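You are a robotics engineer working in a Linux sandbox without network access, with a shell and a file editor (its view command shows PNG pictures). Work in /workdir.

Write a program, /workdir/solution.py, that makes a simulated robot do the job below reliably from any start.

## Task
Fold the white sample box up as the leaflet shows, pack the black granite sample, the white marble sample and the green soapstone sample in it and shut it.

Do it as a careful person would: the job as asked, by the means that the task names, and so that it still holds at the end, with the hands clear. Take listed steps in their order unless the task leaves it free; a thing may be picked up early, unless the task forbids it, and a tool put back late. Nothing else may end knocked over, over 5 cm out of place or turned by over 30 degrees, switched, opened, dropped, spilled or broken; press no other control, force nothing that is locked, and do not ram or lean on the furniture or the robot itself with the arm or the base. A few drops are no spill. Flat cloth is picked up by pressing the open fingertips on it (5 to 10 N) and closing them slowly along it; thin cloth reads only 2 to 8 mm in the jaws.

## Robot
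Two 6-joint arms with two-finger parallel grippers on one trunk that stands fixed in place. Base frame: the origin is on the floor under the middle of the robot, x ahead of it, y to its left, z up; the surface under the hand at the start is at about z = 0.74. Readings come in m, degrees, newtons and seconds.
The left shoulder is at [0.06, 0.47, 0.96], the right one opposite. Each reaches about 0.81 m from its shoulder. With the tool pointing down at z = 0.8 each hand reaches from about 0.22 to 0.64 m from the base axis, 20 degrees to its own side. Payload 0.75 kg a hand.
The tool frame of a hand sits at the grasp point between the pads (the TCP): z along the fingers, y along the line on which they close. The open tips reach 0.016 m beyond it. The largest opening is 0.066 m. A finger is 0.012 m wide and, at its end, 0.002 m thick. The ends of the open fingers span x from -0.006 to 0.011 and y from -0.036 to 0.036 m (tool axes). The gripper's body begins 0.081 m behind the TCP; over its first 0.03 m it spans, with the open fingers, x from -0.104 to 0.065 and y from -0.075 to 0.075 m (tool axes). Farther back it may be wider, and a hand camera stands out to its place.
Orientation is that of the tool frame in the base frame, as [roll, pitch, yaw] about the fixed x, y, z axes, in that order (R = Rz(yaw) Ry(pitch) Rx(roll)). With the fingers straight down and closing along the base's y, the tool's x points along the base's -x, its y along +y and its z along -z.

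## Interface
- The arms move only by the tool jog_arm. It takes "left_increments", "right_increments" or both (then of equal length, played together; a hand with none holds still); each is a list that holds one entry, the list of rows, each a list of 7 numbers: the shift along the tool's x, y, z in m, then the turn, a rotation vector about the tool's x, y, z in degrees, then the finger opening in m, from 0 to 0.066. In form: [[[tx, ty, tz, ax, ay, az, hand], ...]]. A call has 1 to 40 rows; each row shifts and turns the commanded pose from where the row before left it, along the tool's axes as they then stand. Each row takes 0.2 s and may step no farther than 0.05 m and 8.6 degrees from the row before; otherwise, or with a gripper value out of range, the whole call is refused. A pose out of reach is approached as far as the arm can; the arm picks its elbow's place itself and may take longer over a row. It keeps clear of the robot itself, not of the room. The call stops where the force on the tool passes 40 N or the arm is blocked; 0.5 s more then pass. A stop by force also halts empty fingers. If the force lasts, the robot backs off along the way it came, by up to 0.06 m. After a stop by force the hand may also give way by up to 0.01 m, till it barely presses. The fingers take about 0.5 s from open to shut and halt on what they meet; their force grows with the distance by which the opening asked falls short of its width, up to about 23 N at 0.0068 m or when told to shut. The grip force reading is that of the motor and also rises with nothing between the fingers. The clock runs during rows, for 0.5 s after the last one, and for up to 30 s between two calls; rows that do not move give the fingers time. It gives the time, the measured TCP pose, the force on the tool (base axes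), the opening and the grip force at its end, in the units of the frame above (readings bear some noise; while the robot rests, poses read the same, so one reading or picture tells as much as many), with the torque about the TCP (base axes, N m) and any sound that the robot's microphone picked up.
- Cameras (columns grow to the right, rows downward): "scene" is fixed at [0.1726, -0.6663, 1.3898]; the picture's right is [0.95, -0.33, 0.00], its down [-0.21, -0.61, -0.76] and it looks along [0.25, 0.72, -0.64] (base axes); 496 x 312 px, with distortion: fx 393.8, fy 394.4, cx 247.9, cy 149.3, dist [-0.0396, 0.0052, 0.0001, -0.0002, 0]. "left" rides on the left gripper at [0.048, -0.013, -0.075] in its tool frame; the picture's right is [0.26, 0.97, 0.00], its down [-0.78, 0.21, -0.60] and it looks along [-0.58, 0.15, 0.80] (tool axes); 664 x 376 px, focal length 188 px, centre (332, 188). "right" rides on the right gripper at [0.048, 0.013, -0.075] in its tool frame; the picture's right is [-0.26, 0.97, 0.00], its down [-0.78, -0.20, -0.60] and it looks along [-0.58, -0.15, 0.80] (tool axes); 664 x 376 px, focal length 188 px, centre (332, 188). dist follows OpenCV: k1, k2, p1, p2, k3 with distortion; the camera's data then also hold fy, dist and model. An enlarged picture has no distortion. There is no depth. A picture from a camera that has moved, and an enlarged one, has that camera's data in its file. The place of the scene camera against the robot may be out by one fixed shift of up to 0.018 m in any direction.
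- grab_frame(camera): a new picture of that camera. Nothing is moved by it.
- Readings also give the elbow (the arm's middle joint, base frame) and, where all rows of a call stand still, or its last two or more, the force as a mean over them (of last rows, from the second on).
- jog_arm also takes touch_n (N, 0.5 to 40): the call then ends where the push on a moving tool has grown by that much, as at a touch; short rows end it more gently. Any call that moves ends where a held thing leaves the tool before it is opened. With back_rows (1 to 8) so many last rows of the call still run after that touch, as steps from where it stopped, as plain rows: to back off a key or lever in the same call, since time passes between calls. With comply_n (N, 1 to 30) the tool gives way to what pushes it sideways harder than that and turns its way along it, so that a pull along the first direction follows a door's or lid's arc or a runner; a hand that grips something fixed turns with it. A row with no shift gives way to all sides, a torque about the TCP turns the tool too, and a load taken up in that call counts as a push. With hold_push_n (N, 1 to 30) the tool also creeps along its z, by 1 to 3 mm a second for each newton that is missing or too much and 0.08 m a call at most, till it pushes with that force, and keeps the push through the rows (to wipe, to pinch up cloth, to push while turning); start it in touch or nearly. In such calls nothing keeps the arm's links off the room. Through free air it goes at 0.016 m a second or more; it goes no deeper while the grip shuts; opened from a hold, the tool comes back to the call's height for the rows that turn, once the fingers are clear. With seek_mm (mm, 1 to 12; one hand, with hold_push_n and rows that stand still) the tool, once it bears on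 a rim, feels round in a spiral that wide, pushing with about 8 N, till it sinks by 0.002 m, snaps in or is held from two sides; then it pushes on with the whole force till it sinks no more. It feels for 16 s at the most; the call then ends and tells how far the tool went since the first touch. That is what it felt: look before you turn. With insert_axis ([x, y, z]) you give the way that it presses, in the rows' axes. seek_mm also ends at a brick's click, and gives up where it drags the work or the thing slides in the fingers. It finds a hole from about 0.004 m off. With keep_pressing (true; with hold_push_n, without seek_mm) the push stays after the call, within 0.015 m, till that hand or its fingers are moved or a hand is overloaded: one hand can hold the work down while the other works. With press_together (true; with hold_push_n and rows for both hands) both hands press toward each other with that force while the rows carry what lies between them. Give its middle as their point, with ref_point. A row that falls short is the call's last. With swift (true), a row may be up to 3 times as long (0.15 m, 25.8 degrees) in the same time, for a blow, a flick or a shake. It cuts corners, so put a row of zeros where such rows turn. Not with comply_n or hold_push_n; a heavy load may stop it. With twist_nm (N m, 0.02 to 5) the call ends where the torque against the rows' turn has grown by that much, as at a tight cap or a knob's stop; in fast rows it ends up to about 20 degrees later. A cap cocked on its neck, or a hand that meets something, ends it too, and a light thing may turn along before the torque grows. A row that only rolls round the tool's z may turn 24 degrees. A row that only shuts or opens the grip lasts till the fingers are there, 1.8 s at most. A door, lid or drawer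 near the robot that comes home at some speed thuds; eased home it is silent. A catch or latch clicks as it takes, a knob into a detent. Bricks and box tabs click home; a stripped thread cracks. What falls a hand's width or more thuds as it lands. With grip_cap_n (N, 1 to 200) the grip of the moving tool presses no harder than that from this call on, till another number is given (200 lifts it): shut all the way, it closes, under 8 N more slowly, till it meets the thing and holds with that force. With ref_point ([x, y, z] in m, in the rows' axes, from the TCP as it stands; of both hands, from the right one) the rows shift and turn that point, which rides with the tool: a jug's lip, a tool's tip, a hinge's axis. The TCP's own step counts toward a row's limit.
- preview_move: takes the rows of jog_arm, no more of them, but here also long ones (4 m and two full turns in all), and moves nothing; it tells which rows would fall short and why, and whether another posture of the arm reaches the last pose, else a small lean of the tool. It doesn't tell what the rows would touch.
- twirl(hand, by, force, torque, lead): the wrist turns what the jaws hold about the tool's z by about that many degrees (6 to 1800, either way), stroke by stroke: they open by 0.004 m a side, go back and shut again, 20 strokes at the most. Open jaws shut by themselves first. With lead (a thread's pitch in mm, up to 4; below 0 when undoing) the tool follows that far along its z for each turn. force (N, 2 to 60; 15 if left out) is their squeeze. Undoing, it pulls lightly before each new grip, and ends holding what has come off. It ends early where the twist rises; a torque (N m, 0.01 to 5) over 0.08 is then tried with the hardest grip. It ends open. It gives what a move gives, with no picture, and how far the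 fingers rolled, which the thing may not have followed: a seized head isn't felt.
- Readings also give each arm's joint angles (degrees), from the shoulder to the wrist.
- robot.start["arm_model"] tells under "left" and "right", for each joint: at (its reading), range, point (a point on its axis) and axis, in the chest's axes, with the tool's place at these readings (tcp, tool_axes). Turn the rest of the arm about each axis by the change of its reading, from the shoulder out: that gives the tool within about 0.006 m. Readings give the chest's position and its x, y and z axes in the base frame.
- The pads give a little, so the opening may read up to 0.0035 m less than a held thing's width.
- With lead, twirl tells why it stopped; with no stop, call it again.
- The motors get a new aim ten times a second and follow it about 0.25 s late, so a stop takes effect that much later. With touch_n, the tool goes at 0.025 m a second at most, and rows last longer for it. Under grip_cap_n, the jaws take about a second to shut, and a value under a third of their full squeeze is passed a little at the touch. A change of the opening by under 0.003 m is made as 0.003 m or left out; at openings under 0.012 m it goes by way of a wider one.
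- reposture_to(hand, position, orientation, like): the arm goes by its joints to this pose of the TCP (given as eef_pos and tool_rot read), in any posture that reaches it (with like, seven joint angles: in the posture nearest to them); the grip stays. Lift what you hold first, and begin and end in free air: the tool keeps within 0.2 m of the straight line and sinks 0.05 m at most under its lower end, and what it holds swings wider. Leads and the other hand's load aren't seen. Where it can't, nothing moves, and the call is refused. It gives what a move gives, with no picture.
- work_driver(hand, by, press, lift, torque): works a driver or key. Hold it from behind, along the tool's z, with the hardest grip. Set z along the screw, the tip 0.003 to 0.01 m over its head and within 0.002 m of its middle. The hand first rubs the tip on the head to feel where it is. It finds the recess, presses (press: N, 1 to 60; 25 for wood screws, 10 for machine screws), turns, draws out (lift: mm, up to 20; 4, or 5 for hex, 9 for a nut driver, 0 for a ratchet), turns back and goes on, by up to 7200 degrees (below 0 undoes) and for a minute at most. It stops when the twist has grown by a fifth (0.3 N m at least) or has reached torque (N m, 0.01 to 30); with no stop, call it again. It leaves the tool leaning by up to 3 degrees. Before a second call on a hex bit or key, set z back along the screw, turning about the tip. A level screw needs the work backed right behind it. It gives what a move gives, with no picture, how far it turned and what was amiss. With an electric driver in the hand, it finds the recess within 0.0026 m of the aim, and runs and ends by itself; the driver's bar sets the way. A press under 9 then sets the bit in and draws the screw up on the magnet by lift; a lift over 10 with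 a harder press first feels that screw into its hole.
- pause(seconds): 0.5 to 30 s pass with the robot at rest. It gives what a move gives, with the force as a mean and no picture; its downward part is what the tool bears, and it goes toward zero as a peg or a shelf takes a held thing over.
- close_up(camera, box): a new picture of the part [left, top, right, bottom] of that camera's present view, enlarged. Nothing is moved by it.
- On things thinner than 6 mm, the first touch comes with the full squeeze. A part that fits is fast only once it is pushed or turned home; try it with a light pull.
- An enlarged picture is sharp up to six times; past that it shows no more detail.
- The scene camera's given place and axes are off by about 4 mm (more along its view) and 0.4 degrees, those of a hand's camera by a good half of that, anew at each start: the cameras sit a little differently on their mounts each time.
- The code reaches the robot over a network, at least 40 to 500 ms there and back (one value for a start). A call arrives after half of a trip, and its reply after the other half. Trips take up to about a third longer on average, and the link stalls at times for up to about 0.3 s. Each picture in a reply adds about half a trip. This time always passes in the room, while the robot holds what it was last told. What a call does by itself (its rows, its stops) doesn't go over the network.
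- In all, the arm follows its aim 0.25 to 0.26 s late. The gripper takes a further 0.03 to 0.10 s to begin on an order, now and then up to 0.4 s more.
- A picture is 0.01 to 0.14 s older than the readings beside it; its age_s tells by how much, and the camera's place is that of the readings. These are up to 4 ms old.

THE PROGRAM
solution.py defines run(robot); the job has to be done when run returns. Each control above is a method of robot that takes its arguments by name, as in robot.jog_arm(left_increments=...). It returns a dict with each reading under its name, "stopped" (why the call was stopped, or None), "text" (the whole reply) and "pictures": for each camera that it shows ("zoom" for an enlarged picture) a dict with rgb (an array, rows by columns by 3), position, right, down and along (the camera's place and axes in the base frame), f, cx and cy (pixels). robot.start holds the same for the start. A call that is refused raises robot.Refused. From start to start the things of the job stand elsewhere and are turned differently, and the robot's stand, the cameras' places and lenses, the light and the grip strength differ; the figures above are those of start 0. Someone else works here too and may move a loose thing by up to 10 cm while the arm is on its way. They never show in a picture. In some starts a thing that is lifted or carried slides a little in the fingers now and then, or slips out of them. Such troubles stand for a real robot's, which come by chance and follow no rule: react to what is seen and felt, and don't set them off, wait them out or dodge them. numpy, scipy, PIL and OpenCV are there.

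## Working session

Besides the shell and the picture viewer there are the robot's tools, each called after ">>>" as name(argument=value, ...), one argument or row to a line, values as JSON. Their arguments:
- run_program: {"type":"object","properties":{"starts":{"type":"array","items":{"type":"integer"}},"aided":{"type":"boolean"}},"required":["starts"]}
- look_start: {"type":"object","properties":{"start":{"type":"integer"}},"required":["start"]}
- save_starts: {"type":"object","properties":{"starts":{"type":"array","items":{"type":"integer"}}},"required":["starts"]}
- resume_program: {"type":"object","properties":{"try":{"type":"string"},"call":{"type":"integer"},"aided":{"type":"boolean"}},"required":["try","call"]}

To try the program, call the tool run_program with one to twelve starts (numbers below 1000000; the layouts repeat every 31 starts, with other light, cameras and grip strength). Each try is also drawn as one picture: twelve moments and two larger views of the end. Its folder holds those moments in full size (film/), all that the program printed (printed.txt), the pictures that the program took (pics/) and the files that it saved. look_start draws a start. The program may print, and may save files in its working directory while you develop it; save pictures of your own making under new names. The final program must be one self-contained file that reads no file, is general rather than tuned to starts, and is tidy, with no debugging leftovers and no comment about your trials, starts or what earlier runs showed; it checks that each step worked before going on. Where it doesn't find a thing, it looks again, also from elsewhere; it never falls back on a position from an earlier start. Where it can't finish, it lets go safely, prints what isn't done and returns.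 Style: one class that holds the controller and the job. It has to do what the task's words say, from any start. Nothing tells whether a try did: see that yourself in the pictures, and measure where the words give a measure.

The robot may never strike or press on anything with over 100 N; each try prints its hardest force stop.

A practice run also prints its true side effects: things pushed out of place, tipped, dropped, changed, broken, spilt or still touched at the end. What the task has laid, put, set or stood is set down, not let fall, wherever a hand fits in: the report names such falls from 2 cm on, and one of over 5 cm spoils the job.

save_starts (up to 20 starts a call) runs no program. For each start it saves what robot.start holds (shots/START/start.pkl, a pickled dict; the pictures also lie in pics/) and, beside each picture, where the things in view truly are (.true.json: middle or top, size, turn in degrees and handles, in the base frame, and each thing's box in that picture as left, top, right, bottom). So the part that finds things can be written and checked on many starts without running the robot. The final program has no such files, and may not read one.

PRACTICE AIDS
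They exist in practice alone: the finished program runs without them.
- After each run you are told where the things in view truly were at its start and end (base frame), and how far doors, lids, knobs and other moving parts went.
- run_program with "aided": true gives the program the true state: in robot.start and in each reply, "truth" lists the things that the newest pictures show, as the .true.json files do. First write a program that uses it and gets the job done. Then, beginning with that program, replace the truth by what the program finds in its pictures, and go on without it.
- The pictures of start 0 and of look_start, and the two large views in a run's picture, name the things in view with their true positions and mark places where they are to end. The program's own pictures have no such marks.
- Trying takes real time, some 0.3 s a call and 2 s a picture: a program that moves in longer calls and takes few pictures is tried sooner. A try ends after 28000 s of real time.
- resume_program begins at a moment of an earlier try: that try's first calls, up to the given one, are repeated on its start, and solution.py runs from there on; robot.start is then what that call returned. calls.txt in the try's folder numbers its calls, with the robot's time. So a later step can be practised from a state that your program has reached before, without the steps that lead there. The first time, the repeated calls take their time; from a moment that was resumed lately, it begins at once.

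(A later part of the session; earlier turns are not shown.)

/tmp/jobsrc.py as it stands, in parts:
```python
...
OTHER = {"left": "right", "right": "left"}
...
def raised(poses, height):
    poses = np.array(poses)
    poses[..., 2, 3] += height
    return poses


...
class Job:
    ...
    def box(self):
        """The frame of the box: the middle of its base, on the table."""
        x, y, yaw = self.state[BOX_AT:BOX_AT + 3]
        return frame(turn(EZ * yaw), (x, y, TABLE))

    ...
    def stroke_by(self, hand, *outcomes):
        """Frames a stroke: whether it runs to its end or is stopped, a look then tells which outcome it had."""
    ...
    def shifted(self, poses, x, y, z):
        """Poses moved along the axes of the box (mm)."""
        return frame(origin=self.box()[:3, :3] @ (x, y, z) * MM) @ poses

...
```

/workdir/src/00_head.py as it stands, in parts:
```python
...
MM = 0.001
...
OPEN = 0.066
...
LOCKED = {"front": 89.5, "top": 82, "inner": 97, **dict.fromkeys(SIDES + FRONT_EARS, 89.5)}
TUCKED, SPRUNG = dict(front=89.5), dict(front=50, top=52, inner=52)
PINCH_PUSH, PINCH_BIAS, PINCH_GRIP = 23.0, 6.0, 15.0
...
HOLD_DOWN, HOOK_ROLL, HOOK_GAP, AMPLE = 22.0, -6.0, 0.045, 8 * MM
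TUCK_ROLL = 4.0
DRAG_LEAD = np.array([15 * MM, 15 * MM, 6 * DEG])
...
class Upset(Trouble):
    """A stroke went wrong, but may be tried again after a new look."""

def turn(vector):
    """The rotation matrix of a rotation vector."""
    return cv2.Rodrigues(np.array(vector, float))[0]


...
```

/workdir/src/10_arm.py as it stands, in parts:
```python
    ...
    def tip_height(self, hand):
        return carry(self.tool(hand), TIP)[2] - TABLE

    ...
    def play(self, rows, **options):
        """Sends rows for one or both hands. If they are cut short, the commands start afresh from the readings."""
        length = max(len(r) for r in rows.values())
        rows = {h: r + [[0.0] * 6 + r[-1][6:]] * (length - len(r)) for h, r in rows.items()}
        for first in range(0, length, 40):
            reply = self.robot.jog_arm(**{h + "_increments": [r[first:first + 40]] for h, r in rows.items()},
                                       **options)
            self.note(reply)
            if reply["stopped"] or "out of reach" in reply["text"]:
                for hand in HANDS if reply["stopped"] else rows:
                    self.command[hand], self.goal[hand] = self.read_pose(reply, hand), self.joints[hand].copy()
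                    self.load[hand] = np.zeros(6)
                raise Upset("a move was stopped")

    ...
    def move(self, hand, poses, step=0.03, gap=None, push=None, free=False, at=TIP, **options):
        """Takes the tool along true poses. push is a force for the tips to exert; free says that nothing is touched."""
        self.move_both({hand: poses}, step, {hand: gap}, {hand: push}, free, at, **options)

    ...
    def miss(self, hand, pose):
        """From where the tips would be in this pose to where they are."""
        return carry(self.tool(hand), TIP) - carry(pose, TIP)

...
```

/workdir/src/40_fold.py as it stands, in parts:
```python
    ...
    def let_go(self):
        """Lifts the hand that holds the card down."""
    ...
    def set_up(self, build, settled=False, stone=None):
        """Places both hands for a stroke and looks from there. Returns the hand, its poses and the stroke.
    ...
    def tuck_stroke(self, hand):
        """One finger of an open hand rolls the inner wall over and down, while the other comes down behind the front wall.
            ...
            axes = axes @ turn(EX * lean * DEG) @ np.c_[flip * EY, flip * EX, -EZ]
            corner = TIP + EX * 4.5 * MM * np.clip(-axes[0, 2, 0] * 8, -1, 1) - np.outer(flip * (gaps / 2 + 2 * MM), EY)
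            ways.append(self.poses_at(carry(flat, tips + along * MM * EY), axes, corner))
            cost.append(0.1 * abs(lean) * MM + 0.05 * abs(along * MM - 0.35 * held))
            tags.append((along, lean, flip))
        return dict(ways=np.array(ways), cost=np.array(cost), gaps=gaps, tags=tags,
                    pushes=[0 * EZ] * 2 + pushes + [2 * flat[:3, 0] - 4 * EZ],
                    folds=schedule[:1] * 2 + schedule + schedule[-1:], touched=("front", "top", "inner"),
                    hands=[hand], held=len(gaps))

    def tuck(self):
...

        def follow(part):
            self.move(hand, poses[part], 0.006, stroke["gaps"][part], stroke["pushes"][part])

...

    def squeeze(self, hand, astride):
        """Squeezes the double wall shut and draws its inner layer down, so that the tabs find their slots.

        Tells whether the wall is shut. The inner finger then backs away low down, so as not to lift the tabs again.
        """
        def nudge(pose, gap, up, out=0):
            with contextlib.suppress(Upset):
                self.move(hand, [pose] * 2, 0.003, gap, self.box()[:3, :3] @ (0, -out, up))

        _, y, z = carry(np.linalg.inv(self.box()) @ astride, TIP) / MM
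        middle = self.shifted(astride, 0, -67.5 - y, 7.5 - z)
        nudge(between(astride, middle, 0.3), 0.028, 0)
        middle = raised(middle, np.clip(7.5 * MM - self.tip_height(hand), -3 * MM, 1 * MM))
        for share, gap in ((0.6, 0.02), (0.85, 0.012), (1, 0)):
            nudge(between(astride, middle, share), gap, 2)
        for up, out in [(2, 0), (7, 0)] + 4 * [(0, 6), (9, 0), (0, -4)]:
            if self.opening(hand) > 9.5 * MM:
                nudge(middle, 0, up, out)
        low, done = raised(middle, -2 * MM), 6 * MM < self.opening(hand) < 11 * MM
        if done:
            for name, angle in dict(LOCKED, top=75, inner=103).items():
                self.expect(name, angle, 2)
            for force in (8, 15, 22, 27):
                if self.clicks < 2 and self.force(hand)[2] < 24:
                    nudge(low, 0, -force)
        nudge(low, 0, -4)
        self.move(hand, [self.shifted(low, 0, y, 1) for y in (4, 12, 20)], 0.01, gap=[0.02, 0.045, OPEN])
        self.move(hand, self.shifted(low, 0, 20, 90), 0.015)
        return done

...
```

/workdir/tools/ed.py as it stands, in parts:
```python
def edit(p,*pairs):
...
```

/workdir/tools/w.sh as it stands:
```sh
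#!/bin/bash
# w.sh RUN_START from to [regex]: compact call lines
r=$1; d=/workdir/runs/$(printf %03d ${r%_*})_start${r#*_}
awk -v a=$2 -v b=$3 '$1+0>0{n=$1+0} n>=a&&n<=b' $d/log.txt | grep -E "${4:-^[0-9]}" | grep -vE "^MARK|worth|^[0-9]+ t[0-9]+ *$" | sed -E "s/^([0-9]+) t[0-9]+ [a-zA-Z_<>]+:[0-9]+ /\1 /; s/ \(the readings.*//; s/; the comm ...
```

```bash
cd /workdir && cat src/50_pack.py; cat tools/b.py; sed -n 120,140p tools/dev.py
```

```text
    # ---------------------------------------------------------------- packing

    def grip_stroke(self, name, berth):
        """The ways to take a stone by its long faces and to set it down in a berth."""
        stone, ways, cost, tags = self.stones[name], [], [], []
        for lean, flip, end, y in itertools.product(range(-40, 41, 8), (1, -1), (1, -1), (0, 8, -8)):
            axes = turn(EY * lean * DEG) @ np.c_[-flip * EX, flip * EY, -EZ]
            grip = self.poses_at(np.array([0, 0, -2 * MM]), axes)
            taken = stone @ grip
            placed = self.box() @ frame(turn(EZ * end * np.pi / 2), (berth * MM, y * MM, CARD + STONE[2] / 2)) @ grip
            ways.append([raised(taken, 0.06), taken, raised(taken, CARRY), raised(placed, CARRY), placed, raised(placed, 0.06)])
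            cost.append((0.1 * abs(lean) + 0.2 * abs(y)) * MM)
            tags.append((lean, flip, end, berth, y))
        return dict(ways=np.array(ways), cost=np.array(cost), gaps=[OPEN, OPEN, 0.05, 0.05, 0.054, 0.054], folds=[{}] * 6,
                    touched=(name, *self.packed), fixed=3, tags=tags)

    def take_contents_along(self):
        self.stones.update({name: self.box() @ inside for name, inside in self.packed.items()})

    def berth_for(self, name):
        """The berth for a stone that suits it and the stones that are still to come."""
        waiting = [name] + [other for other in self.stones if other != name and other not in self.packed]
        free = [berth for berth in BERTHS if all(abs(berth - inside[0, 3] / MM) > 50 for inside in self.packed.values())]
        if len(free) < len(waiting):
            raise Trouble(f"there is no room in the box for the {STONES[name]}")
        merit = {}
        for stone, berth in itertools.product(waiting, free):
            stroke = self.grip_stroke(stone, berth)
            room = np.array([self.reach(hand, stroke["ways"]) for hand in HANDS])
            merit[stone, berth] = np.max(np.minimum(room, AMPLE) - stroke["cost"] - 0.02 * (room < 0))
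        return max(itertools.permutations(free, len(waiting)),
                   key=lambda berths: sum(map(merit.get, zip(waiting, berths))) + 1 * MM * (berths[0] == 0))[0]

    def pack(self, name):
        """Carries a stone into a free berth of the box and sets it down there."""
        hand, poses, _ = self.set_up(lambda: self.grip_stroke(name, self.berth_for(name)), stone=name)
        self.move(hand, poses[:2], 0.012, free=True)
        if self.miss(hand, poses[1])[2] > 7 * MM:
            raise Upset(f"a finger has landed on the {STONES[name]}")
        self.settle(hand, poses[1], 2 * MM)
        self.move(hand, [poses[1]] * 3, gap=[0.058, 0.05, 0.03])
        self.set_gap(hand, 0.03)
        grip, berth = np.linalg.inv(poses[1]) @ self.stones[name], np.linalg.inv(self.box()) @ poses[4]

        def carry_along(path, step, push=STONE_WEIGHT * EZ):
            try:
                if self.holds_stone(hand):
                    self.move(hand, path, step, push=push)
            finally:
                self.stones[name] = self.tool(hand) @ grip
            if not self.holds_stone(hand):
                raise Upset(f"the {STONES[name]} is not in the hand")

        carry_along(poses[2], 0.012)
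        q = self.readings_for(hand, poses[2:4])[0]
        way = [self.true_chain(hand, q[0] + share * (q[1] - q[0]))[0] for share in np.linspace(0, 1, 7)[1:]]
        carry_along([frame(turn(EZ * np.arctan2(*(pose[:3, :3] @ poses[2, :3, :3].T)[[1, 0], 0])) @ poses[2, :3, :3],
                           (*pose[:2, 3], poses[3, 2, 3])) for pose in way], 0.025)
        for _ in range(3):
            self.doubt_box(1 * MM, 0.3 * DEG)
            if self.confirm(self.take(hand)) is None:
                self.survey(OTHER[hand], moved=True)
                self.park(OTHER[hand])
            down = self.box() @ berth
            carry_along([raised(down, CARRY), raised(down, 22 * MM)], 0.01)
            down = frame(origin=-0.7 * self.miss(hand, raised(down, 22 * MM)) * (1, 1, 0)) @ down
            carry_along([raised(down, 8 * MM), down, raised(down, -1 * MM)], 0.004, np.outer([STONE_WEIGHT, STONE_WEIGHT, -4], EZ))
            if self.miss(hand, down)[2] < 12 * MM:
                break
            carry_along(raised(down, CARRY), 0.012)
        else:
            raise Upset(f"the {STONES[name]} does not reach the bottom of the box")
        self.set_gap(hand, 0.054)
        self.packed[name] = berth @ grip
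        self.take_contents_along()
        self.move(hand, raised(down, 0.07), 0.012)

    def holds_stone(self, hand):
        return self.grips(hand) and abs(self.opening(hand) - STONE[1]) < 6 * MM

    # ---------------------------------------------------------------- the lid

    def flap_stroke(self):
        """The fingers take the standing flap and lift the lid by it."""
        first, flap = self.fold("back"), self.fold("flap")
        schedule = [dict(back=angle) for angle in np.linspace(first, 72, 7)]
        ways, cost, tags = [], [], []
        for bend, give in ((0, 0.15), (18, 0.15), (18, 0.5)):
            panels = np.array([self.crease("flap", dict(folds, flap=flap + bend - give * (folds["back"] - first)))
                               for folds in schedule])
            for along, lean, flip in itertools.product((0, 25, -25, 50, -50), range(-45, 46, 9), (1, -1)):
                grip = self.poses_at(np.array([15, along, 0]) * MM, turn(EZ * lean * DEG) @ np.c_[flip * EY, -flip * EZ, -EX])
                back = frame(origin=0.045 * turn(EZ * lean * DEG) @ EX)
                ways.append([panels[0] @ back @ grip, *(panels @ grip), panels[-1] @ back @ grip])
                cost.append((0.05 * abs(lean) + 0.04 * abs(along) + 0.05 * bend + 2 * give) * MM)
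                tags.append((along, lean, flip, bend, give))
        return dict(ways=np.array(ways), cost=np.array(cost), gaps=[0.04, 0.04] + [0.003] * 6 + [0.04], tags=tags,
                    folds=schedule[:1] + schedule + schedule[-1:], touched=("flap",), holds=[(x, -68, 48) for x in (0, 40, -40)])

    def lift_lid(self):
        """Bends the back wall up by the lid, so that a finger fits under the lid from then on."""
        hand, poses, stroke = self.set_up(self.flap_stroke)
        with self.stroke_by(hand, dict(back=18, lid=2, flap=self.fold("flap"))):
            self.move(hand, poses[1], 0.01, free=True)
            self.move(hand, [poses[1]] * 3, gap=[0.025, 0.01, 0.0])
            self.sweep_through(hand, poses[2:-1], [2 * EZ] * (len(poses) - 3), 0.012)
            self.set_gap(hand, 0.04)
            self.move(hand, poses[-1], 0.015)

    def lid_stroke(self):
        """The shut fingers push the lid up from behind and over, until the flap hangs just above the front wall."""
        back, lid = self.fold("back"), self.fold("lid")
        schedule = [dict(back=angle, lid=lid) for angle in self.sweep(back, 90)]
        schedule += [dict(back=90, lid=angle) for angle in np.linspace(lid, max(lid, 42), 6)[1:]]
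        axes = self.attitudes(72, 12)
        axes = axes[axes[:, :, 2] @ self.box()[:3, 1] < -0.3]
        points = np.array([(np.interp(folds["back"] + folds["lid"], (30, 70, 130), (0.122, 0.108, LID_LEVER)), 0)
                           for folds in schedule])
        stroke = self.poke_stroke("lid", schedule + [dict(back=90, lid=70), dict(back=90, lid=90)], np.r_[points, points[[-1, -1]]], axes)
        ways = stroke["ways"][:, :-2]
        ways[:, 0] = ways[:, 1]
        ways[:, 0, :3, 3] += 0.035 * self.box()[:3, 1]
        count = len(schedule) + 2
        return dict(stroke, ways=ways, gaps=stroke["gaps"][:count], folds=stroke["folds"][:count], touched=("lid", "flap"),
                    cost=10 * MM * np.abs(axes[:, :, 2] @ self.box()[:3, 1] + 0.75) + 5 * MM * np.abs(axes[:, :, 2] @ self.box()[:3, 0]),
                    holds=[(x, -68, 48) for x in (0, 40, -40)])

    def cap_stroke(self, hand):
        """One open finger rides on the lid while the other swings the flap in and lets it go behind the front wall.

        Each key: the lid's slope and the flap's fold, where the riding finger is along and above the lid, the roll of
        the hand against the lid, and its opening.
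        """
        flap = self.fold("flap")
        first = np.interp(flap, (20, 57), (123, 115))
        keys = np.array([(23, flap, first, 35, 32, 46), (23, flap, first, 5, 32, 46), (22, flap, first, 0, 32, 46),
                         (22, 70, 105, 0, 32, 46), (22, 90, 96, 0, 32, 46), (21, 108, 88, 0, 32, 46),
                         (17, 108, 88, 0, 32, 46), (12, 106, 89, 0, 32, 46), (11, 88, 91, 0, 23, 57), (10, 88, 93, 0, 8, 57),
                         (5, 86, 95, 0, 0, 30), (0, 86, 95, 0, 0, 30), (0, 86, 95, 60, 0, 30)])
        folds = [dict(back=86, lid=94 - slope, flap=angle) for slope, angle in keys[:, :2]]
        lids, gaps = np.array([self.crease("lid", fold) for fold in folds]), keys[:, 5] * MM
        rolls = Rotation.from_rotvec(np.outer(-keys[:, 4] * DEG, EY)).as_matrix()
        ways, cost, tags = [], [], []
        for along, lean, flip in itertools.product((0, 25, -25), range(-40, 41, 8), (1, -1)):
            points = np.c_[keys[:, 2], np.full(len(keys), along), -1.5 - keys[:, 3]] * MM
            axes = rolls @ turn(EX * lean * DEG) @ np.c_[-flip * EY, flip * EX, EZ]
            corner = TIP + EX * 4.5 * MM * np.clip(axes[-1, 2, 0] * 8, -1, 1) - np.outer(flip * gaps / 2, EY)
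            ways.append(lids @ self.poses_at(points, axes, corner))
            cost.append((0.08 * abs(lean) + 0.05 * abs(along)) * MM)
            tags.append((along, lean, flip))
        return dict(ways=np.array(ways), cost=np.array(cost), gaps=gaps, folds=folds, touched=("lid", "flap"),
                    hands=[hand], held=3, tags=tags)

    def shifted(self, poses, x, y, z):
        """Poses moved along the axes of the box (mm)."""
        return frame(origin=self.box()[:3, :3] @ (x, y, z) * MM) @ poses

    def shut(self):
        hand, poses, stroke = self.set_up(self.lid_stroke)
        flap = self.fold("flap")
        with self.stroke_by(OTHER[hand], dict(back=88, lid=93, flap=86), dict(back=52, lid=52, flap=flap),
                            dict(back=25, lid=10, flap=flap)):
            self.swing_lid(hand, poses, stroke)

    def swing_lid(self, hand, poses, stroke):
        """One hand pushes the lid over and then backs the box, while the other guides the flap in and presses it home."""
        self.move(hand, poses[1], 0.012, free=True)
        self.move(hand, poses[2:-2], 0.012, push=2 * np.array(stroke["pushes"][:-2]))
        if np.linalg.norm(self.miss(hand, poses[-3])) > 25 * MM:
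            self.move(hand, poses[-4:-8:-1], 0.012)
            raise Upset("the lid does not give")
        guide, axes, inward = OTHER[hand], poses[:1, :3, :3], self.box()[:3, 1]
        trim = {h: np.zeros(3) for h in HANDS}

        def on_lid(angle, radius=LID_LEVER):
            return self.touch("lid", dict(back=89, lid=angle), np.array([radius, 0]), axes)[0][0]

        def go(goals, pushes=None, step=0.005, gap=None):
            """Moves the hands, and trims their next moves by how far they ended above or below their goals."""
            self.move_both({h: frame(origin=trim[h]) @ pose for h, pose in goals.items()}, step, {guide: gap}, pushes)
            high = {h: self.miss(h, np.reshape(pose, (-1, 4, 4))[-1])[2] for h, pose in goals.items()}
            for h in goals:
                trim[h][2] = np.clip(trim[h][2] - 0.8 * high[h], -10 * MM, 12 * MM)
            return high

        self.expect("back", 90, 1)
        self.expect("lid", stroke["folds"][-1]["lid"], 3)
        (_, hold), self.holding = self.holding, None
        self.move(guide, [hold, raised(hold, 0.01), self.shifted(hold, 0, -50, 20)], 0.012)
        for angle in (52, 61, LID_AJAR + 2):
            go({hand: on_lid(angle)})
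        self.expect("lid", LID_AJAR, 2)
        _, way, stroke = self.set_up(lambda: self.cap_stroke(guide))
        go({guide: way[1]})
        go({guide: way[2]})
        along = carry(np.linalg.inv(self.box()) @ way[2], TIP)[0] / MM
        stop = self.poses_at(self.spot(along, 75, 25), axes[0])
        self.move(hand, [raised(on_lid(LID_AJAR), 0.015), self.shifted(stop, 0, 12, 60), self.shifted(stop, 0, 12, 0), stop], 0.015)
        force = 0
        for k, more in zip(range(3, 8), (2, 1.5, 1, 0, 0)):
            force += more
            go({guide: way[k]}, {guide: force * inward - 2 * EZ}, 0.003)
            force = np.clip(force - 0.3 * self.miss(guide, way[k]) @ inward / MM, 0, 12)
        for k in (8, 9):
            go({guide: way[k]}, {guide: -4 * EZ}, 0.003, stroke["gaps"][k])
        self.move(guide, way[10], 0.004, stroke["gaps"][10], -6 * EZ)
        for force in (5, 9, 13, 18):
            self.move(guide, [way[11]] * 2, 0.004, push=-force * EZ)
            if self.miss(guide, way[11])[2] < 0:
                break
        self.move(hand, [self.shifted(stop, 0, 20, 0), self.shifted(stop, 0, 40, 60)], 0.012)
        self.move(guide, [way[11], raised(way[11], 0.02)], 0.004)
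        self.move(guide, raised(way[11], 0.1), 0.012)
"""b.py [fix] [last=N] [RUN_START:mark ...]: builds solution.py with logging, optionally resuming at marks."""
import sys,glob,pickle,base64,py_compile
src="".join(open(f).read() for f in sorted(glob.glob('/workdir/src/*.py')))
res=[]; last=([int(x[5:]) for x in sys.argv if x.startswith('last=')]+[9])[0]
for a in [x for x in sys.argv[1:] if ':' in x]:
    a,m=a.split(':'); r,_,st=a.partition('_'); d=glob.glob(f'/workdir/runs/{int(r):03d}_start{st or "*"}')[0]
    n,b=pickle.load(open(d+'/log.pkl','rb'))['marks'][m]
    res.append((n,base64.b64encode(b).decode())); print('resume',d,'call',n)
open('/workdir/solution.py','w').write(src+open('/workdir/tools/dev.py').read()+f"\nFIX = {'fix' in sys.argv}\nLAST = {last}\nRESUME = {res!r}\n")
py_compile.compile('/workdir/solution.py',doraise=True)
    else:
        job = kind(robot)
    try:
        job.run()
        job.robot.pause(seconds=5); job.robot.grab_frame(camera="scene"); log("END", job.true_folds(), "cpu %.0f" % time.process_time())
    finally:
        job.dump()
    return job
```

```bash
cd /workdir && grep -h '!!' runs/05[2-7]_start*/log.txt | grep -v "heard: click" | sed -E 's/^[0-9]+ t[0-9]+ ([a-z_<>]+):[0-9]+ ([a-z_]+) .*!! /\1 \2: /; s/stopped in row [0-9]+ \((left|right) hand\): //; s/[0-9.]+//g' | cut -c1-90 | sort | uniq -c | sort -rn | head -30
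```

```text
     27 raise_panel hook: the force on the tool passed its limit at  N (the readings are from afte
     21 squeeze nudge: the held thing left the tool; the commanded pose is now the measured one
     13 pinch press: the force on the tool passed its limit at  N (the readings are from after the
     10 <lambda> tuck: the force on the tool passed its limit at  N (the readings are from after t
      9 park travel: right hand out of reach, approached as far as the arm can: row  (row : the ar
      5 tuck follow: the held thing left the tool; the commanded pose is now the measured one
      5 free_hands set_gap: the force on the tool passed its limit at  N (the readings are from af
      3 set_up travel: the force on the tool passed its limit at  N (the readings are from after t
      3 recover free_hands: right hand out of reach, approached as far as the arm can: row  (row :
      2 tuck roll_down: the force on the tool passed its limit at  N (the readings are from after 
      2 squeeze nudge: the force on the tool passed its limit at  N (the readings are from after t
      2 set_up travel: the arm was blocked; the commanded pose is now the measured one
      2 pack carry_along: the held thing left the tool; the commanded pose is now the measured one
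      1 tuck follow: the force on the tool passed its limit at  N (the readings are from after the
      1 stroke_by free_hands: the held thing left the tool; the commanded pose is now the measured
      1 stroke_by free_hands: the force on the tool passed its limit at  N (the readings are from 
      1 stroke_by free_hands: right hand out of reach, approached as far as the arm can: row  (row
      1 set_up travel: the arm was blocked (hand on something outside); the commanded pose is now 
      1 recover free_hands: the force on the tool passed its limit at  N (the readings are from af
      1 park travel: the force on the tool passed its limit at  N (the readings are from after the
      1 look_over travel: the arm was blocked; the commanded pose is now the measured one
      1 _run_code free_hands: right hand out of reach, approached as far as the arm can: row  (row
      1 <lambda> tuck: the held thing left the tool; the commanded pose is now the measured one
      1 <lambda> poke: right hand out of reach, approached as far as the arm can: row  (row : the 
```

```bash
cd /workdir && ls tools; cat tools/rv.py | head -50
```

```text
a1.py
a2.py
a3.py
b.py
b.sh
batch.py
dev.py
dev_old.py
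e1.py
e2.py
e3.py
ed.py
fake.py
hist.py
kin.py
lay.py
leaflets.pkl
lg.sh
lib.py
mont.py
old_pinch.py
q.py
r1.py
r2.py
r3.py
raw.sh
rv.py
stoneeval.py
stonerep.py
stonestat.py
sum.sh
views.py
vis.py
w.sh
win.sh
x1.py
x2.py
x3.py
x4.py
x5.py
x6.py
x7.py
x8.py
"""rv.py RUN_START:idx,... [cols=N] [scale=S] [q]: replays the fit of logged views and draws it"""
import sys; sys.path.insert(0,'/workdir/tools')
from lib import *
_L={}
def job_at(r,k):
    if r not in _L: _L.clear(); _L[r]=load(r); L=_L[r]; L['job']=Job(NoRobot(L['start'])) if 'arm_model' in L['start'] else shot(0)[0]; L['job'].wood=L['wood']
    L=_L[r]; j=L['job']; v=L['views'][k]; j.stones,j.leaflet,j.packed=dict(v['stones']),v['leaflet'],{}
    j.clicks=v.get('clicks',0)
    return j,old(j,v),v
def errs(j,v,least=2.5):
    t=v['box']; e=np.r_[(j.state[BOX_AT:BOX_AT+2]-t[0][:2])/MM,(j.state[BOX_AT+2]/DEG-t[1]+180)%360-180] if t else None
    return e,{n:round(j.fold(n)-a) for n,a in v['truth'].items() if abs(j.fold(n)-a)>least}
def replay(r,k):
    j,view,v=job_at(r,k); out={}
    obs=Job.observe
    def spy(view,*a): out['sf']=obs(j,view,*a); out['state']=j.state.copy(); return out['sf']
    j.observe=spy
    if 'fit' in v:
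        st,cov,oc,a=v['fit']; j.state,j.cov=st.copy(),cov.astype(float); ok=j.fit_box(view,oc,*a)
    else: ok=j.confirm(view)
    out['ok']=ok
    del j.observe
    j.state=out.get('state',j.state)
    return j,view,v,ok,out.get('sf')
def picture(j,view,v,sf):
    im=cv2.resize(v['view']['rgb'],None,fx=2,fy=2,interpolation=cv2.INTER_CUBIC); px=j.box_points(view,visible_only=False)[0]
    for p,s,f in zip(px,*sf):
        if s: cv2.circle(im,tuple(np.round((p*2+.5)*8).astype(int)),14,(0,200,0) if f else (255,0,0),-1,cv2.LINE_AA,3)
    return im
if __name__=='__main__':
    o=dict(a.split('=') for a in sys.argv[1:] if '=' in a); ims,ls=[],[]
    for a in sys.argv[1:]:
        if ':' not in a: continue
        r,_,idx=a.partition(':')
        for k in eval(f'np.r_[{idx}]'):
            j,view,v,ok,sf=replay(r,k); print(r,k,'fit' if 'fit' in v else 'confirm',ok,(sf[0]&sf[1]).sum(),sf[0].sum(),*errs(j,v))
            ims.append(picture(j,view,v,sf)); ls.append(f'{r}:{k}')
    sheet(ims,ls,int(o.get('cols',2)),float(o.get('scale',1.2)))
```

```bash
cd /workdir && python3 tools/rv.py 57_21:36,37 cols=2 scale=0.55 2>&1 | tail -8
```

```text
57_21 36 fit False 16 206 [73.7 47.3 18. ] {'front': 8, 'top': 43, 'inner': 11, 'sideR': 15, 'front earR': -92, 'front earL': -124, 'back earL': 6}
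57_21 37 fit False 5 160 [68.6 61.1 17.3] {'top': 58, 'inner': 45, 'sideL': 4, 'front earL': -6, 'back earL': -8}
```

View /tmp/m.png

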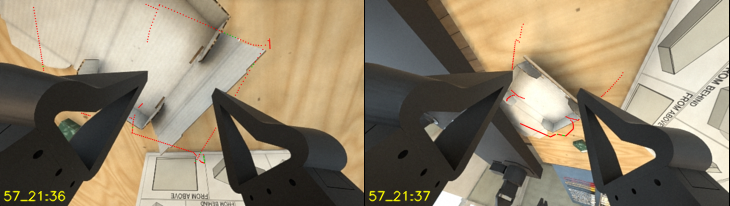

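```bash
cd /workdir && cat tools/ed.py && python3 - <<'E'
import sys; sys.path.insert(0,'tools')
from ed import edit
edit('src/40_fold.py',
(("        def follow(part):\n            self.move(hand, poses[part], 0.006, stroke[\"gaps\"][part], stroke[\"pushes\"][part])", "    def squeeze(self, hand, astride):"),
'''        inward, pushes = self.box()[:3, 1], np.array(stroke["pushes"])

        def follow(first, last):
            """Goes through a part of the stroke. Tells how far the wall has held the hand back."""
            part = slice(first, last + 1)
            with contextlib.suppress(Slip):
                self.move(hand, poses[part], 0.006, stroke["gaps"][part], pushes[part])
            return -self.miss(hand, poses[last]) @ inward

        self.move(hand, poses[1], 0.012, stroke["gaps"][1], free=True)
        with self.stroke_by(hand, UNBENT, HALF_BENT, SPRUNG) as outcomes:
            lag = follow(2, 4)
            for _ in range(3):
                if lag > 5 * MM:
                    pushes[4] += 2.5 * inward
                    lag = follow(4, 4)
            if follow(5, 6) > 25 * MM:
                raise Upset("the inner wall does not give")
            outcomes.reverse()
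            follow(7, 8)
            for _ in range(2):
                if self.miss(hand, poses[8])[2] > 8 * MM:
                    follow(6, 6)
                    follow(7, 8)
            if abs(follow(9, 10)) > 20 * MM or self.miss(hand, poses[-1])[2] > 15 * MM:
                raise Upset("the fingers do not get astride the front wall")
            if self.squeeze(hand, poses[-1]):
                outcomes.insert(0, TUCKED)
            self.let_go()

'''),
('''        def nudge(pose, gap, up, out=0):
            with contextlib.suppress(Upset):
                self.move(hand, [pose] * 2, 0.003, gap, self.box()[:3, :3] @ (0, -out, up))
''','''        def nudge(pose, gap, up, out=0, **options):
            with contextlib.suppress(Upset):
                self.move(hand, [pose] * 2, 0.003, gap, self.box()[:3, :3] @ (0, -out, up), **options)
'''),
("middle = self.shifted(astride, 0, -67.5 - y, 7.5 - z)","middle = self.shifted(astride, 0, -67.5 - y, 8.5 - z)"),
("np.clip(7.5 * MM - self.tip_height(hand), -3 * MM, 1 * MM))","np.clip(8.5 * MM - self.tip_height(hand), -3 * MM, 2 * MM))"),
("nudge(low, 0, -force)","nudge(low, 0, -force, grip_cap_n=SLIDING_GRIP)"),
("gap=[0.02, 0.045, OPEN])\n        self.move(hand, self.shifted(low, 0, 20, 90), 0.015)","gap=[0.02, 0.045, OPEN],\n                  grip_cap_n=200)\n        self.move(hand, self.shifted(low, 0, 20, 90), 0.015)"),
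)
edit('src/00_head.py',
("TUCKED, SPRUNG = dict(front=89.5), dict(front=50, top=52, inner=52)","UNBENT, HALF_BENT = dict(front=47, top=4, inner=10), dict(front=50, top=40, inner=15)\nSPRUNG, TUCKED = dict(front=50, top=52, inner=52), dict(front=89.5)"),
("TUCK_ROLL = 4.0","TUCK_ROLL, SLIDING_GRIP = 4.0, 17.0"),
('''def turn(vector):''','''class Slip(Upset):
    """A move was stopped because what lay between the fingers has left them."""


def turn(vector):'''))
edit('src/10_arm.py',('''                raise Upset("a move was stopped")''','''                raise (Slip if "left the tool" in reply["text"] else Upset)("a move was stopped")'''))
E
sed -n '/def tuck(self)/,/def squeeze/p' src/40_fold.py | head -20; python3 tools/b.py 57_30:189 57_21:210 last=4; grep -n "MARK 189" -A2 runs/057_start30/log.txt | cut -c1-150; grep -n "== tuck" -B1 -A2 runs/057_start30/log.txt | head -5| cut -c1-150; grep -n "== tuck" -A3 runs/057_start12/log.txt | grep MARK; grep -n "== tuck" -A3 runs/057_start19/log.txt | grep MARK
```

```text
def edit(p,*pairs):
    p='/workdir/'+p; s=open(p).read()
    for a,b in pairs:
        if isinstance(a,tuple):
            i=s.index(a[0]); j=s.index(a[1],i) if a[1] else len(s); s=s[:i]+b+s[j:]
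        else:
            assert a in s,(p,a); s=s.replace(a,b)
    open(p,'w').write(s)
    def tuck(self):
        """Rolls the inner wall over the front ears and squeezes it against the front wall."""
        holder = self.lid_hand()
        near, far = sorted(SIDES, key=lambda name: self.crease(name)[0, 3])
        self.station([self.tuck_stroke(OTHER[holder]), self.clamp_stroke(near, holder), self.clamp_stroke(far)], 2)
        self.clamp(far)
        self.let_go()
        self.expect(far, 82, 3)
        self.clamp(near, holder)
        self.expect(near, 90, 2)
        hand, poses, stroke = self.set_up(lambda: self.tuck_stroke(OTHER[holder]))

        inward, pushes = self.box()[:3, 1], np.array(stroke["pushes"])

        def follow(first, last):
            """Goes through a part of the stroke. Tells how far the wall has held the hand back."""
            part = slice(first, last + 1)
            with contextlib.suppress(Slip):
                self.move(hand, poses[part], 0.006, stroke["gaps"][part], pushes[part])
            return -self.miss(hand, poses[last]) @ inward
resume /workdir/runs/057_start30 call 189
resume /workdir/runs/057_start21 call 210
331:MARK 189
332-   worth here 1.00, best 1.00
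333-   worth here 1.00, best 1.00
328-   folds {'front': 47, 'top': 3, 'inner': 10, 'sideR': 77, 'front earR': 81, 'back earR': 76, 'sideL': 69, 'front earL': 88, 'back earL': 82}
329:== tuck the inner wall down 0
330-189 t493 work:2136 go 
331-MARK 189
--
386-MARK 215
445-MARK 257
315-MARK 177
```

```bash
cd /workdir && python3 tools/b.py && (timeout 550 python3 tools/fake.py 3 2>&1 | tail -3) ; grep -c . /tmp/f3/log.txt; grep -E "UPSET|==" /tmp/f3/log.txt | tail -12 | tr '\n' ';'; python3 tools/b.py 57_30:189 57_21:210 57_12:215 57_19:177 last=4
```

```text
The box is folded, packed and shut.
3 cpu 150 t 1023 moves 5 drags 4 tight [-2.2, 1.9, 0.7, 0.9, 1.5]
627
== fold the back earL 0;== fold the back earR 0;== place the box 0;== fold the wingL 0;== fold the wingR 0;== fold the flap 0;== place the box 0;== pack the black granite sample 0;== pack the white marble sample 0;== pack the green soapstone sample 0;== lift the lid 0;== shut the lid 0;resume /workdir/runs/057_start30 call 189
resume /workdir/runs/057_start21 call 210
resume /workdir/runs/057_start12 call 215
resume /workdir/runs/057_start19 call 177
```

>>> resume_program(
  try="057_start30",
  call=189,
  aided=true,
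)

```text
start 30: the program ran to its end; ended at 634 s after 63 calls; force stops 1, the hardest at 40 N; side effects: none; picture: runs/058_start30/film.png
truly, at the start (base frame, m): white sample box middle [0.351, -0.037, 0.741], turned 29.0 degrees; black granite sample middle [0.375, 0.397, 0.749], turned -90.0 degrees; white sample box inside top [0.35, -0.036, 0.743], turned 29.0 degrees; white marble sample middle [0.437, 0.307, 0.749], turned -132.0 degrees; green soapstone sample middle [0.362, -0.36, 0.749], turned -14.0 degrees; white sample box right lid wing middle [0.368, 0.186, 0.741], turned to 0.0 degrees (shut 90.0, open 0.0); white sample box right back ear middle [0.422, 0.11, 0.741], turned to 0.0 degrees (shut 90.0, open 0.0); white sample box left side middle [0.234, -0.103, 0.741], turned to 0.0 degrees (shut 90.0, open 0.0); white sample box lid middle [0.261, 0.123, 0.741], turned to -0.0 degrees (shut 90.0, open 0.0); white sample box lid flap middle [0.219, 0.196, 0.741], turned to 0.0 degrees (shut 90.0, open 0.0); white sample box left back ear middle [0.188, -0.021, 0.741], turned to 0.0 degrees (shut 90.0, open 0.0); white sample box back wall middle [0.305, 0.045, 0.741], turned to -0.0 degrees (shut 90.0, open 0.0); white sample box left front ear middle [0.282, -0.187, 0.741], turned to -0.0 degrees (shut 90.0, open 0.0); white sample box front wall middle [0.397, -0.119, 0.741], turned to -0.0 degrees (shut 90.0, open 0.0); white sample box wall top middle [0.41, -0.142, 0.741], turned to -0.0 degrees (shut 90.0, open 0.0); white sample box right side middle [0.468, 0.029, 0.741], turned to 0.0 degrees (shut 90.0, open 0.0)
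truly, at the end (base frame, m): white sample box middle [0.421, -0.053, 0.742], turned 20.0 degrees; black granite sample middle [0.375, 0.397, 0.749], turned -90.0 degrees; white sample box inside top [0.421, -0.052, 0.743], turned 20.0 degrees; white marble sample middle [0.437, 0.307, 0.749], turned -132.0 degrees; green soapstone sample middle [0.362, -0.36, 0.749], turned -14.0 degrees; white sample box lid flap middle [0.331, 0.199, 0.742], turned to 0.0 degrees (shut 90.0, open 0.0); white sample box left front ear middle [0.366, -0.146, 0.764], turned to 89.6 degrees (shut 90.0, open 0.0); white sample box wall top middle [0.444, -0.118, 0.787], turned to 89.6 degrees (shut 90.0, open 0.0); white sample box lid middle [0.36, 0.119, 0.741], turned to 0.0 degrees (shut 90.0, open 0.0); white sample box right lid wing middle [0.475, 0.164, 0.742], turned to 0.0 degrees (shut 90.0, open 0.0); white sample box left side middle [0.316, -0.091, 0.764], turned to 89.2 degrees (shut 90.0, open 0.0); white sample box front wall middle [0.445, -0.121, 0.764], turned to 89.3 degrees (shut 90.0, open 0.0); white sample box inner wall middle [0.443, -0.114, 0.765], turned to 89.5 degrees (shut 90.0, open 0.0); white sample box left lid wing middle [0.242, 0.08, 0.742], turned to 0.4 degrees (shut 90.0, open 0.0); white sample box back wall middle [0.39, 0.036, 0.742], turned to -0.0 degrees (shut 90.0, open 0.0); white sample box right front ear middle [0.522, -0.09, 0.764], turned to 89.6 degrees (shut 90.0, open 0.0)
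truly, parts that move: white sample box right lid wing turns from 90 (shut) to 0 (open) degrees: 0 at the start, 0 to 0 on the way, 0 at the end; white sample box right back ear turns from 90 (shut) to 0 (open) degrees: 0 at the start, -58.7 to 149.3 on the way, 75.1 at the end; white sample box left side turns from 90 (shut) to 0 (open) degrees: 0 at the start, 0 to 150.6 on the way, 89.2 at the end; white sample box lid turns from 90 (shut) to 0 (open) degrees: -0 at the start, -0.1 to -0 on the way, 0 at the end; white sample box lid flap turns from 90 (shut) to 0 (open) degrees: 0 at the start, 0 to 0 on the way, 0 at the end; white sample box left back ear turns from 90 (shut) to 0 (open) degrees: 0 at the start, -42.5 to 158.5 on the way, 81 at the end; white sample box back wall turns from 90 (shut) to 0 (open) degrees: -0 at the start, -0.1 to 0.2 on the way, -0 at the end; white sample box left front ear turns from 90 (shut) to 0 (open) degrees: -0 at the start, -42.4 to 172 on the way, 89.6 at the end
The box is folded, packed and shut.
```

>>> resume_program(
  try="057_start21",
  call=210,
  aided=true,
)

```text
start 21: the program ran to its end; ended at 771 s after 94 calls; force stops 2, the hardest at 40 N; side effects: none; picture: runs/059_start21/film.png
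truly, at the start (base frame, m): white sample box middle [0.358, 0.124, 0.741], turned 151.0 degrees; black granite sample middle [0.479, 0.426, 0.749], turned -177.0 degrees; white sample box inside top [0.357, 0.122, 0.743], turned 151.0 degrees; white marble sample middle [0.345, 0.388, 0.749], turned -84.0 degrees; green soapstone sample middle [0.463, -0.277, 0.749], turned 31.0 degrees; white sample box lid middle [0.271, -0.037, 0.741], turned to -0.0 degrees (shut 90.0, open 0.0); white sample box back wall middle [0.313, 0.041, 0.741], turned to -0.0 degrees (shut 90.0, open 0.0); white sample box lid flap middle [0.23, -0.112, 0.741], turned to 0.0 degrees (shut 90.0, open 0.0); white sample box right lid wing middle [0.161, 0.019, 0.741], turned to 0.0 degrees (shut 90.0, open 0.0); white sample box left lid wing middle [0.378, -0.099, 0.741], turned to 0.0 degrees (shut 90.0, open 0.0); white sample box right back ear middle [0.196, 0.105, 0.741], turned to 0.0 degrees (shut 90.0, open 0.0); white sample box left back ear middle [0.431, -0.023, 0.741], turned to 0.0 degrees (shut 90.0, open 0.0); white sample box right front ear middle [0.287, 0.273, 0.741], turned to -0.0 degrees (shut 90.0, open 0.0); white sample box inner wall middle [0.428, 0.251, 0.741], turned to -0.0 degrees (shut 90.0, open 0.0); white sample box wall top middle [0.416, 0.229, 0.741], turned to -0.0 degrees (shut 90.0, open 0.0); white sample box front wall middle [0.403, 0.206, 0.741], turned to -0.0 degrees (shut 90.0, open 0.0)
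truly, at the end (base frame, m): white sample box middle [0.417, 0.042, 0.742], turned 141.0 degrees; black granite sample middle [0.479, 0.426, 0.749], turned -177.0 degrees; white sample box inside top [0.416, 0.041, 0.743], turned 141.0 degrees; white marble sample middle [0.345, 0.388, 0.749], turned -84.0 degrees; green soapstone sample middle [0.463, -0.277, 0.749], turned 31.0 degrees; white sample box left lid wing middle [0.395, -0.181, 0.742], turned to 0.5 degrees (shut 90.0, open 0.0); white sample box lid flap middle [0.248, -0.166, 0.742], turned to 0.0 degrees (shut 90.0, open 0.0); white sample box right side middle [0.33, 0.113, 0.764], turned to 89.2 degrees (shut 90.0, open 0.0); white sample box lid middle [0.301, -0.1, 0.742], turned to 0.0 degrees (shut 90.0, open 0.0); white sample box wall top middle [0.46, 0.095, 0.787], turned to 89.7 degrees (shut 90.0, open 0.0); white sample box front wall middle [0.462, 0.098, 0.764], turned to 89.3 degrees (shut 90.0, open 0.0); white sample box inner wall middle [0.458, 0.092, 0.765], turned to 89.4 degrees (shut 90.0, open 0.0); white sample box left back ear middle [0.438, -0.069, 0.764], turned to 80.0 degrees (shut 90.0, open 0.0); white sample box right back ear middle [0.303, 0.04, 0.764], turned to 76.8 degrees (shut 90.0, open 0.0); white sample box back wall middle [0.357, -0.031, 0.742], turned to -0.0 degrees (shut 90.0, open 0.0); white sample box right lid wing middle [0.203, -0.024, 0.742], turned to 1.0 degrees (shut 90.0, open 0.0)
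truly, parts that move: white sample box lid turns from 90 (shut) to 0 (open) degrees: -0 at the start, -0.2 to 0.1 on the way, 0 at the end; white sample box back wall turns from 90 (shut) to 0 (open) degrees: -0 at the start, -0.2 to 0.8 on the way, -0 at the end; white sample box lid flap turns from 90 (shut) to 0 (open) degrees: 0 at the start, 0 to 0 on the way, 0 at the end; white sample box right lid wing turns from 90 (shut) to 0 (open) degrees: 0 at the start, 0 to 1 on the way, 1 at the end; white sample box left lid wing turns from 90 (shut) to 0 (open) degrees: 0 at the start, 0 to 0.5 on the way, 0.5 at the end; white sample box right back ear turns from 90 (shut) to 0 (open) degrees: 0 at the start, -40.5 to 149.9 on the way, 76.8 at the end; white sample box left back ear turns from 90 (shut) to 0 (open) degrees: 0 at the start, -78.3 to 156 on the way, 80 at the end; white sample box right front ear turns from 90 (shut) to 0 (open) degrees: -0 at the start, -40.6 to 166 on the way, 89.6 at the end
The box is folded, packed and shut.
```

```bash
cd /workdir && for r in 58_30 59_21; do W=150 bash tools/w.sh $r 0 999 'follow|nudge|press_tabs|!!|squeeze' | grep -v travel; done; grep -E "==|UPSET" runs/059_start21/log.txt runs/058_start30/log.txt | cut -d: -f2 | tr '\n' ';'
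```

```text
221 follow R tip 15,-71,49 miss -5,3,-5 F -11,-8,8 g43.5 front=91.0 top=42.5 inner=33.2 sideR=84.9 feR=97.3 feL=99.9 box 420,-54,20 
222 follow R tip 19,-63,43 miss -1,-8,-1 F -13,-5,4 g50.3 top=59.8 inner=28.2 
223 follow R tip 20,-68,26 miss -0,-10,-2 F -13,1,8 g45.7 front=87.4 top=93.7 inner=37.4 sideR=89.4 feR=89.6 sideL=89.3 feL=89.6 
224 follow R tip 19,-65,5 miss -1,1,-2 F -11,-3,4 g35.2 front=88.6 top=96.4 inner=61.8 box 421,-55,19 
225 nudge R tip 17,-62,4 miss -3,5,-3 F 15,7,-4 g28.0 inner=59.4 box 421,-56,19 
226 nudge R tip 17,-63,6 miss -3,4,-3 F -1,2,-1 g22.5 top=88.2 inner=74.1 box 421,-56,19 tilt1 
227 nudge R tip 17,-66,7 miss -3,1,-3 F 14,6,-5 g14.7 top=72.0 inner=100.5 box 421,-55,19 tilt1 
228 nudge R tip 18,-69,7 miss -2,-1,-4 F 8,3,-6 g8.5 front=90.4 top=69.8 inner=110.4 
229 nudge R tip 18,-69,5 miss -2,-1,-4 F 4,0,10 g8.8 inner=109.6 box 421,-55,19 
230 nudge R tip 18,-69,5 miss -2,-1,-4 F -2,-1,17 g8.8 top=71.9 inner=108.4 
231 nudge R tip 18,-69,4 miss -2,-1,-4 F 3,1,21 g8.8 top=75.3 inner=105.1 
232 nudge R tip 18,-68,3 miss -2,-1,-5 F 8,3,25 g8.8 top=79.5 inner=101.0 !! heard: click, click
233 nudge R tip 18,-68,3 miss -2,-1,-5 F -9,-3,6 g8.8 
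234 squeeze R tip 20,-49,9 miss -0,-1,-0 F -15,-7,1 g64.0 front=89.5 inner=99.6 box 421,-54,20 
235 squeeze R tip 18,-49,91 miss -2,-1,-7 F -0,-0,-5 g64.0 
244 set_up right 
245 press_tabs R tip -5,-67,48 miss -5,-0,-0 F 1,1,25 g0.0 front=90.6 top=89.6 inner=89.5 feL=90.4 
246 press_tabs R tip -1,-68,76 miss -1,-1,-2 F -1,-0,-7 g0.0 front=89.3 feL=89.6 box 421,-53,20 
240 follow L tip -18,-85,50 miss 2,-11,-3 F 2,-10,12 g43.3 front=90.9 top=12.7 inner=14.8 feR=96.0 feL=95.9 
241 follow L tip -18,-83,50 miss 2,-9,-4 F -4,-13,12 g42.9 top=15.0 inner=16.3 feR=108.6 feL=108.3 box 419,48,145 
242 follow L tip -18,-82,50 miss 2,-8,-3 F 8,-12,11 g42.8 top=16.8 inner=17.2 feR=111.3 feL=111.0 
243 follow L tip -18,-75,50 miss 2,-1,-3 F 7,-15,10 g42.6 top=19.1 feR=112.6 feL=112.3 box 414,45,142 
244 follow L tip -21,-83,44 miss -1,-28,-1 F 3,-8,3 g50.2 top=9.7 inner=10.4 feR=103.3 feL=102.9 box 413,44,142 
272 follow L tip -18,-80,52 miss 2,-6,-2 F -9,-9,12 g43.5 front=90.9 top=27.5 inner=20.8 feR=95.6 feL=95.5 
273 follow L tip -18,-77,50 miss 2,-4,-4 F -3,-11,10 g42.9 top=37.1 feR=104.8 feL=104.7 box 415,41,140 
274 follow L tip -18,-77,47 miss 2,-22,3 F 0,-7,8 g48.8 top=47.2 feR=107.9 feL=107.6 
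275 follow L tip -20,-74,36 miss -0,-17,7 F -2,1,16 g44.8 top=98.3 inner=22.6 sideR=90.0 feR=90.0 sideL=90.0 feL=90.0 
276 follow L tip -22,-63,13 miss -2,4,6 F 14,2,7 g37.2 inner=58.2 
277 nudge L tip -22,-60,12 miss -2,7,5 F -2,1,-1 g28.7 front=90.1 top=97.0 inner=57.0 box 416,42,141 
278 nudge L tip -22,-60,12 miss -2,7,6 F -6,1,4 g23.4 front=88.6 top=96.1 inner=62.5 
279 nudge L tip -22,-64,13 miss -2,3,7 F 0,2,7 g15.0 front=90.4 top=71.6 inner=98.7 sideR=89.1 
280 nudge L tip -22,-67,13 miss -2,0,7 F 7,1,4 g8.7 top=70.6 inner=109.6 
281 nudge L tip -22,-67,12 miss -2,1,9 F -7,1,17 g8.7 
282 nudge L tip -22,-67,12 miss -2,1,9 F -6,2,22 g8.7 top=73.4 inner=106.8 
283 nudge L tip -23,-67,12 miss -3,1,8 F 12,-1,27 g8.7 top=78.1 inner=102.3 
284 nudge L tip -23,-67,11 miss -3,1,8 F 11,0,12 g8.7 top=79.0 
285 squeeze L tip -22,-48,9 miss -2,-1,4 F -1,-1,1 g64.2 front=89.5 inner=100.0 
286 squeeze L tip -18,-49,88 miss 2,-1,-5 F 1,1,-4 g64.2 
295 set_up left 
296 press_tabs L tip 2,-68,49 miss 2,-1,1 F -0,-0,10 g0.0 top=80.6 inner=98.4 box 417,42,141 !! heard: click, click
297 press_tabs L tip 2,-67,48 miss 2,-0,0 F -4,-0,21 g0.0 top=89.7 inner=89.4 
298 press_tabs L tip 1,-67,78 miss 1,0,0 F -1,-0,-4 g0.0 
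== tuck the inner wall down 0;UPSET in stroke;== tuck the inner wall down 1;== click the tabs home 0;== tuck the inner wall down 0;== click the tabs home 0;
```

```bash
cd /workdir && python3 - <<'E'
import sys; sys.path.insert(0,'tools')
from ed import edit
edit('src/40_fold.py',
('''        hand, poses, stroke = self.set_up(lambda: self.tuck_stroke(OTHER[holder]))

        inward, pushes = self.box()[:3, 1], np.array(stroke["pushes"])
''','''        hand, poses, stroke = self.set_up(lambda: self.tuck_stroke(OTHER[holder]))
        inward = self.box()[:3, 1]
'''),
('stroke["gaps"][part], pushes[part])','stroke["gaps"][part], stroke["pushes"][part])'),
('''            for _ in range(3):
                if lag > 5 * MM:
                    pushes[4] += 2.5 * inward
                    lag = follow(4, 4)
''','''            for force in (7, 10, 13):
                if lag > 5 * MM and not stroke["sprung"]:
                    self.move(hand, [poses[3], raised(poses[4], 8 * MM)], 0.006, push=np.outer([4, force], inward))
                    lag = follow(4, 4)
'''),
("hands=[hand], held=len(gaps))","hands=[hand], held=len(gaps), sprung=sprung)"))
E
python3 tools/b.py 57_30:189 57_21:210 57_12:215 57_19:177 last=4
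```

```text
resume /workdir/runs/057_start30 call 189
resume /workdir/runs/057_start21 call 210
resume /workdir/runs/057_start12 call 215
resume /workdir/runs/057_start19 call 177
```

>>> resume_program(
  try="057_start21",
  call=210,
  aided=true,
)

```text
start 21: the program ran to its end; ended at 693 s after 64 calls; force stops 0; side effects: none; picture: runs/060_start21/film.png
truly, at the start (base frame, m): white sample box middle [0.358, 0.124, 0.741], turned 151.0 degrees; black granite sample middle [0.479, 0.426, 0.749], turned -177.0 degrees; white sample box inside top [0.357, 0.122, 0.743], turned 151.0 degrees; white marble sample middle [0.345, 0.388, 0.749], turned -84.0 degrees; green soapstone sample middle [0.463, -0.277, 0.749], turned 31.0 degrees; white sample box lid middle [0.271, -0.037, 0.741], turned to -0.0 degrees (shut 90.0, open 0.0); white sample box back wall middle [0.313, 0.041, 0.741], turned to -0.0 degrees (shut 90.0, open 0.0); white sample box lid flap middle [0.23, -0.112, 0.741], turned to 0.0 degrees (shut 90.0, open 0.0); white sample box right lid wing middle [0.161, 0.019, 0.741], turned to 0.0 degrees (shut 90.0, open 0.0); white sample box left lid wing middle [0.378, -0.099, 0.741], turned to 0.0 degrees (shut 90.0, open 0.0); white sample box right back ear middle [0.196, 0.105, 0.741], turned to 0.0 degrees (shut 90.0, open 0.0); white sample box left back ear middle [0.431, -0.023, 0.741], turned to 0.0 degrees (shut 90.0, open 0.0); white sample box right front ear middle [0.287, 0.273, 0.741], turned to -0.0 degrees (shut 90.0, open 0.0); white sample box inner wall middle [0.428, 0.251, 0.741], turned to -0.0 degrees (shut 90.0, open 0.0); white sample box wall top middle [0.416, 0.229, 0.741],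 turned to -0.0 degrees (shut 90.0, open 0.0); white sample box front wall middle [0.403, 0.206, 0.741], turned to -0.0 degrees (shut 90.0, open 0.0)
truly, at the end (base frame, m): white sample box middle [0.422, 0.049, 0.742], turned 145.0 degrees; black granite sample middle [0.479, 0.426, 0.749], turned -177.0 degrees; white sample box inside top [0.421, 0.047, 0.743], turned 145.0 degrees; white marble sample middle [0.345, 0.388, 0.749], turned -84.0 degrees; green soapstone sample middle [0.463, -0.277, 0.749], turned 31.0 degrees; white sample box lid flap middle [0.269, -0.171, 0.742], turned to 0.0 degrees (shut 90.0, open 0.0); white sample box left lid wing middle [0.418, -0.175, 0.742], turned to 0.5 degrees (shut 90.0, open 0.0); white sample box right side middle [0.33, 0.113, 0.764], turned to 89.2 degrees (shut 90.0, open 0.0); white sample box wall top middle [0.461, 0.105, 0.787], turned to 90.2 degrees (shut 90.0, open 0.0); white sample box lid middle [0.317, -0.102, 0.741], turned to 0.1 degrees (shut 90.0, open 0.0); white sample box front wall middle [0.463, 0.108, 0.764], turned to 89.4 degrees (shut 90.0, open 0.0); white sample box inner wall middle [0.459, 0.102, 0.764], turned to 88.9 degrees (shut 90.0, open 0.0); white sample box right back ear middle [0.308, 0.038, 0.764], turned to 76.8 degrees (shut 90.0, open 0.0); white sample box left back ear middle [0.452, -0.06, 0.764], turned to 80.1 degrees (shut 90.0, open 0.0); white sample box back wall middle [0.368, -0.029, 0.742], turned to -0.1 degrees (shut 90.0, open 0.0); white sample box right lid wing middle [0.214, -0.033, 0.742], turned to 0.3 degrees (shut 90.0, open 0.0)
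truly, parts that move: white sample box lid turns from 90 (shut) to 0 (open) degrees: -0 at the start, -0 to 0.2 on the way, 0.1 at the end; white sample box back wall turns from 90 (shut) to 0 (open) degrees: -0 at the start, -0.4 to 0.3 on the way, -0.1 at the end; white sample box lid flap turns from 90 (shut) to 0 (open) degrees: 0 at the start, 0 to 0 on the way, 0 at the end; white sample box right lid wing turns from 90 (shut) to 0 (open) degrees: 0 at the start, 0 to 0.3 on the way, 0.3 at the end; white sample box left lid wing turns from 90 (shut) to 0 (open) degrees: 0 at the start, 0 to 0.5 on the way, 0.5 at the end; white sample box right back ear turns from 90 (shut) to 0 (open) degrees: 0 at the start, 0 to 76.9 on the way, 76.8 at the end; white sample box left back ear turns from 90 (shut) to 0 (open) degrees: 0 at the start, 0 to 80.3 on the way, 80.1 at the end; white sample box right front ear turns from 90 (shut) to 0 (open) degrees: -0 at the start, -0 to 98.6 on the way, 89.6 at the end
The box is folded, packed and shut.
```

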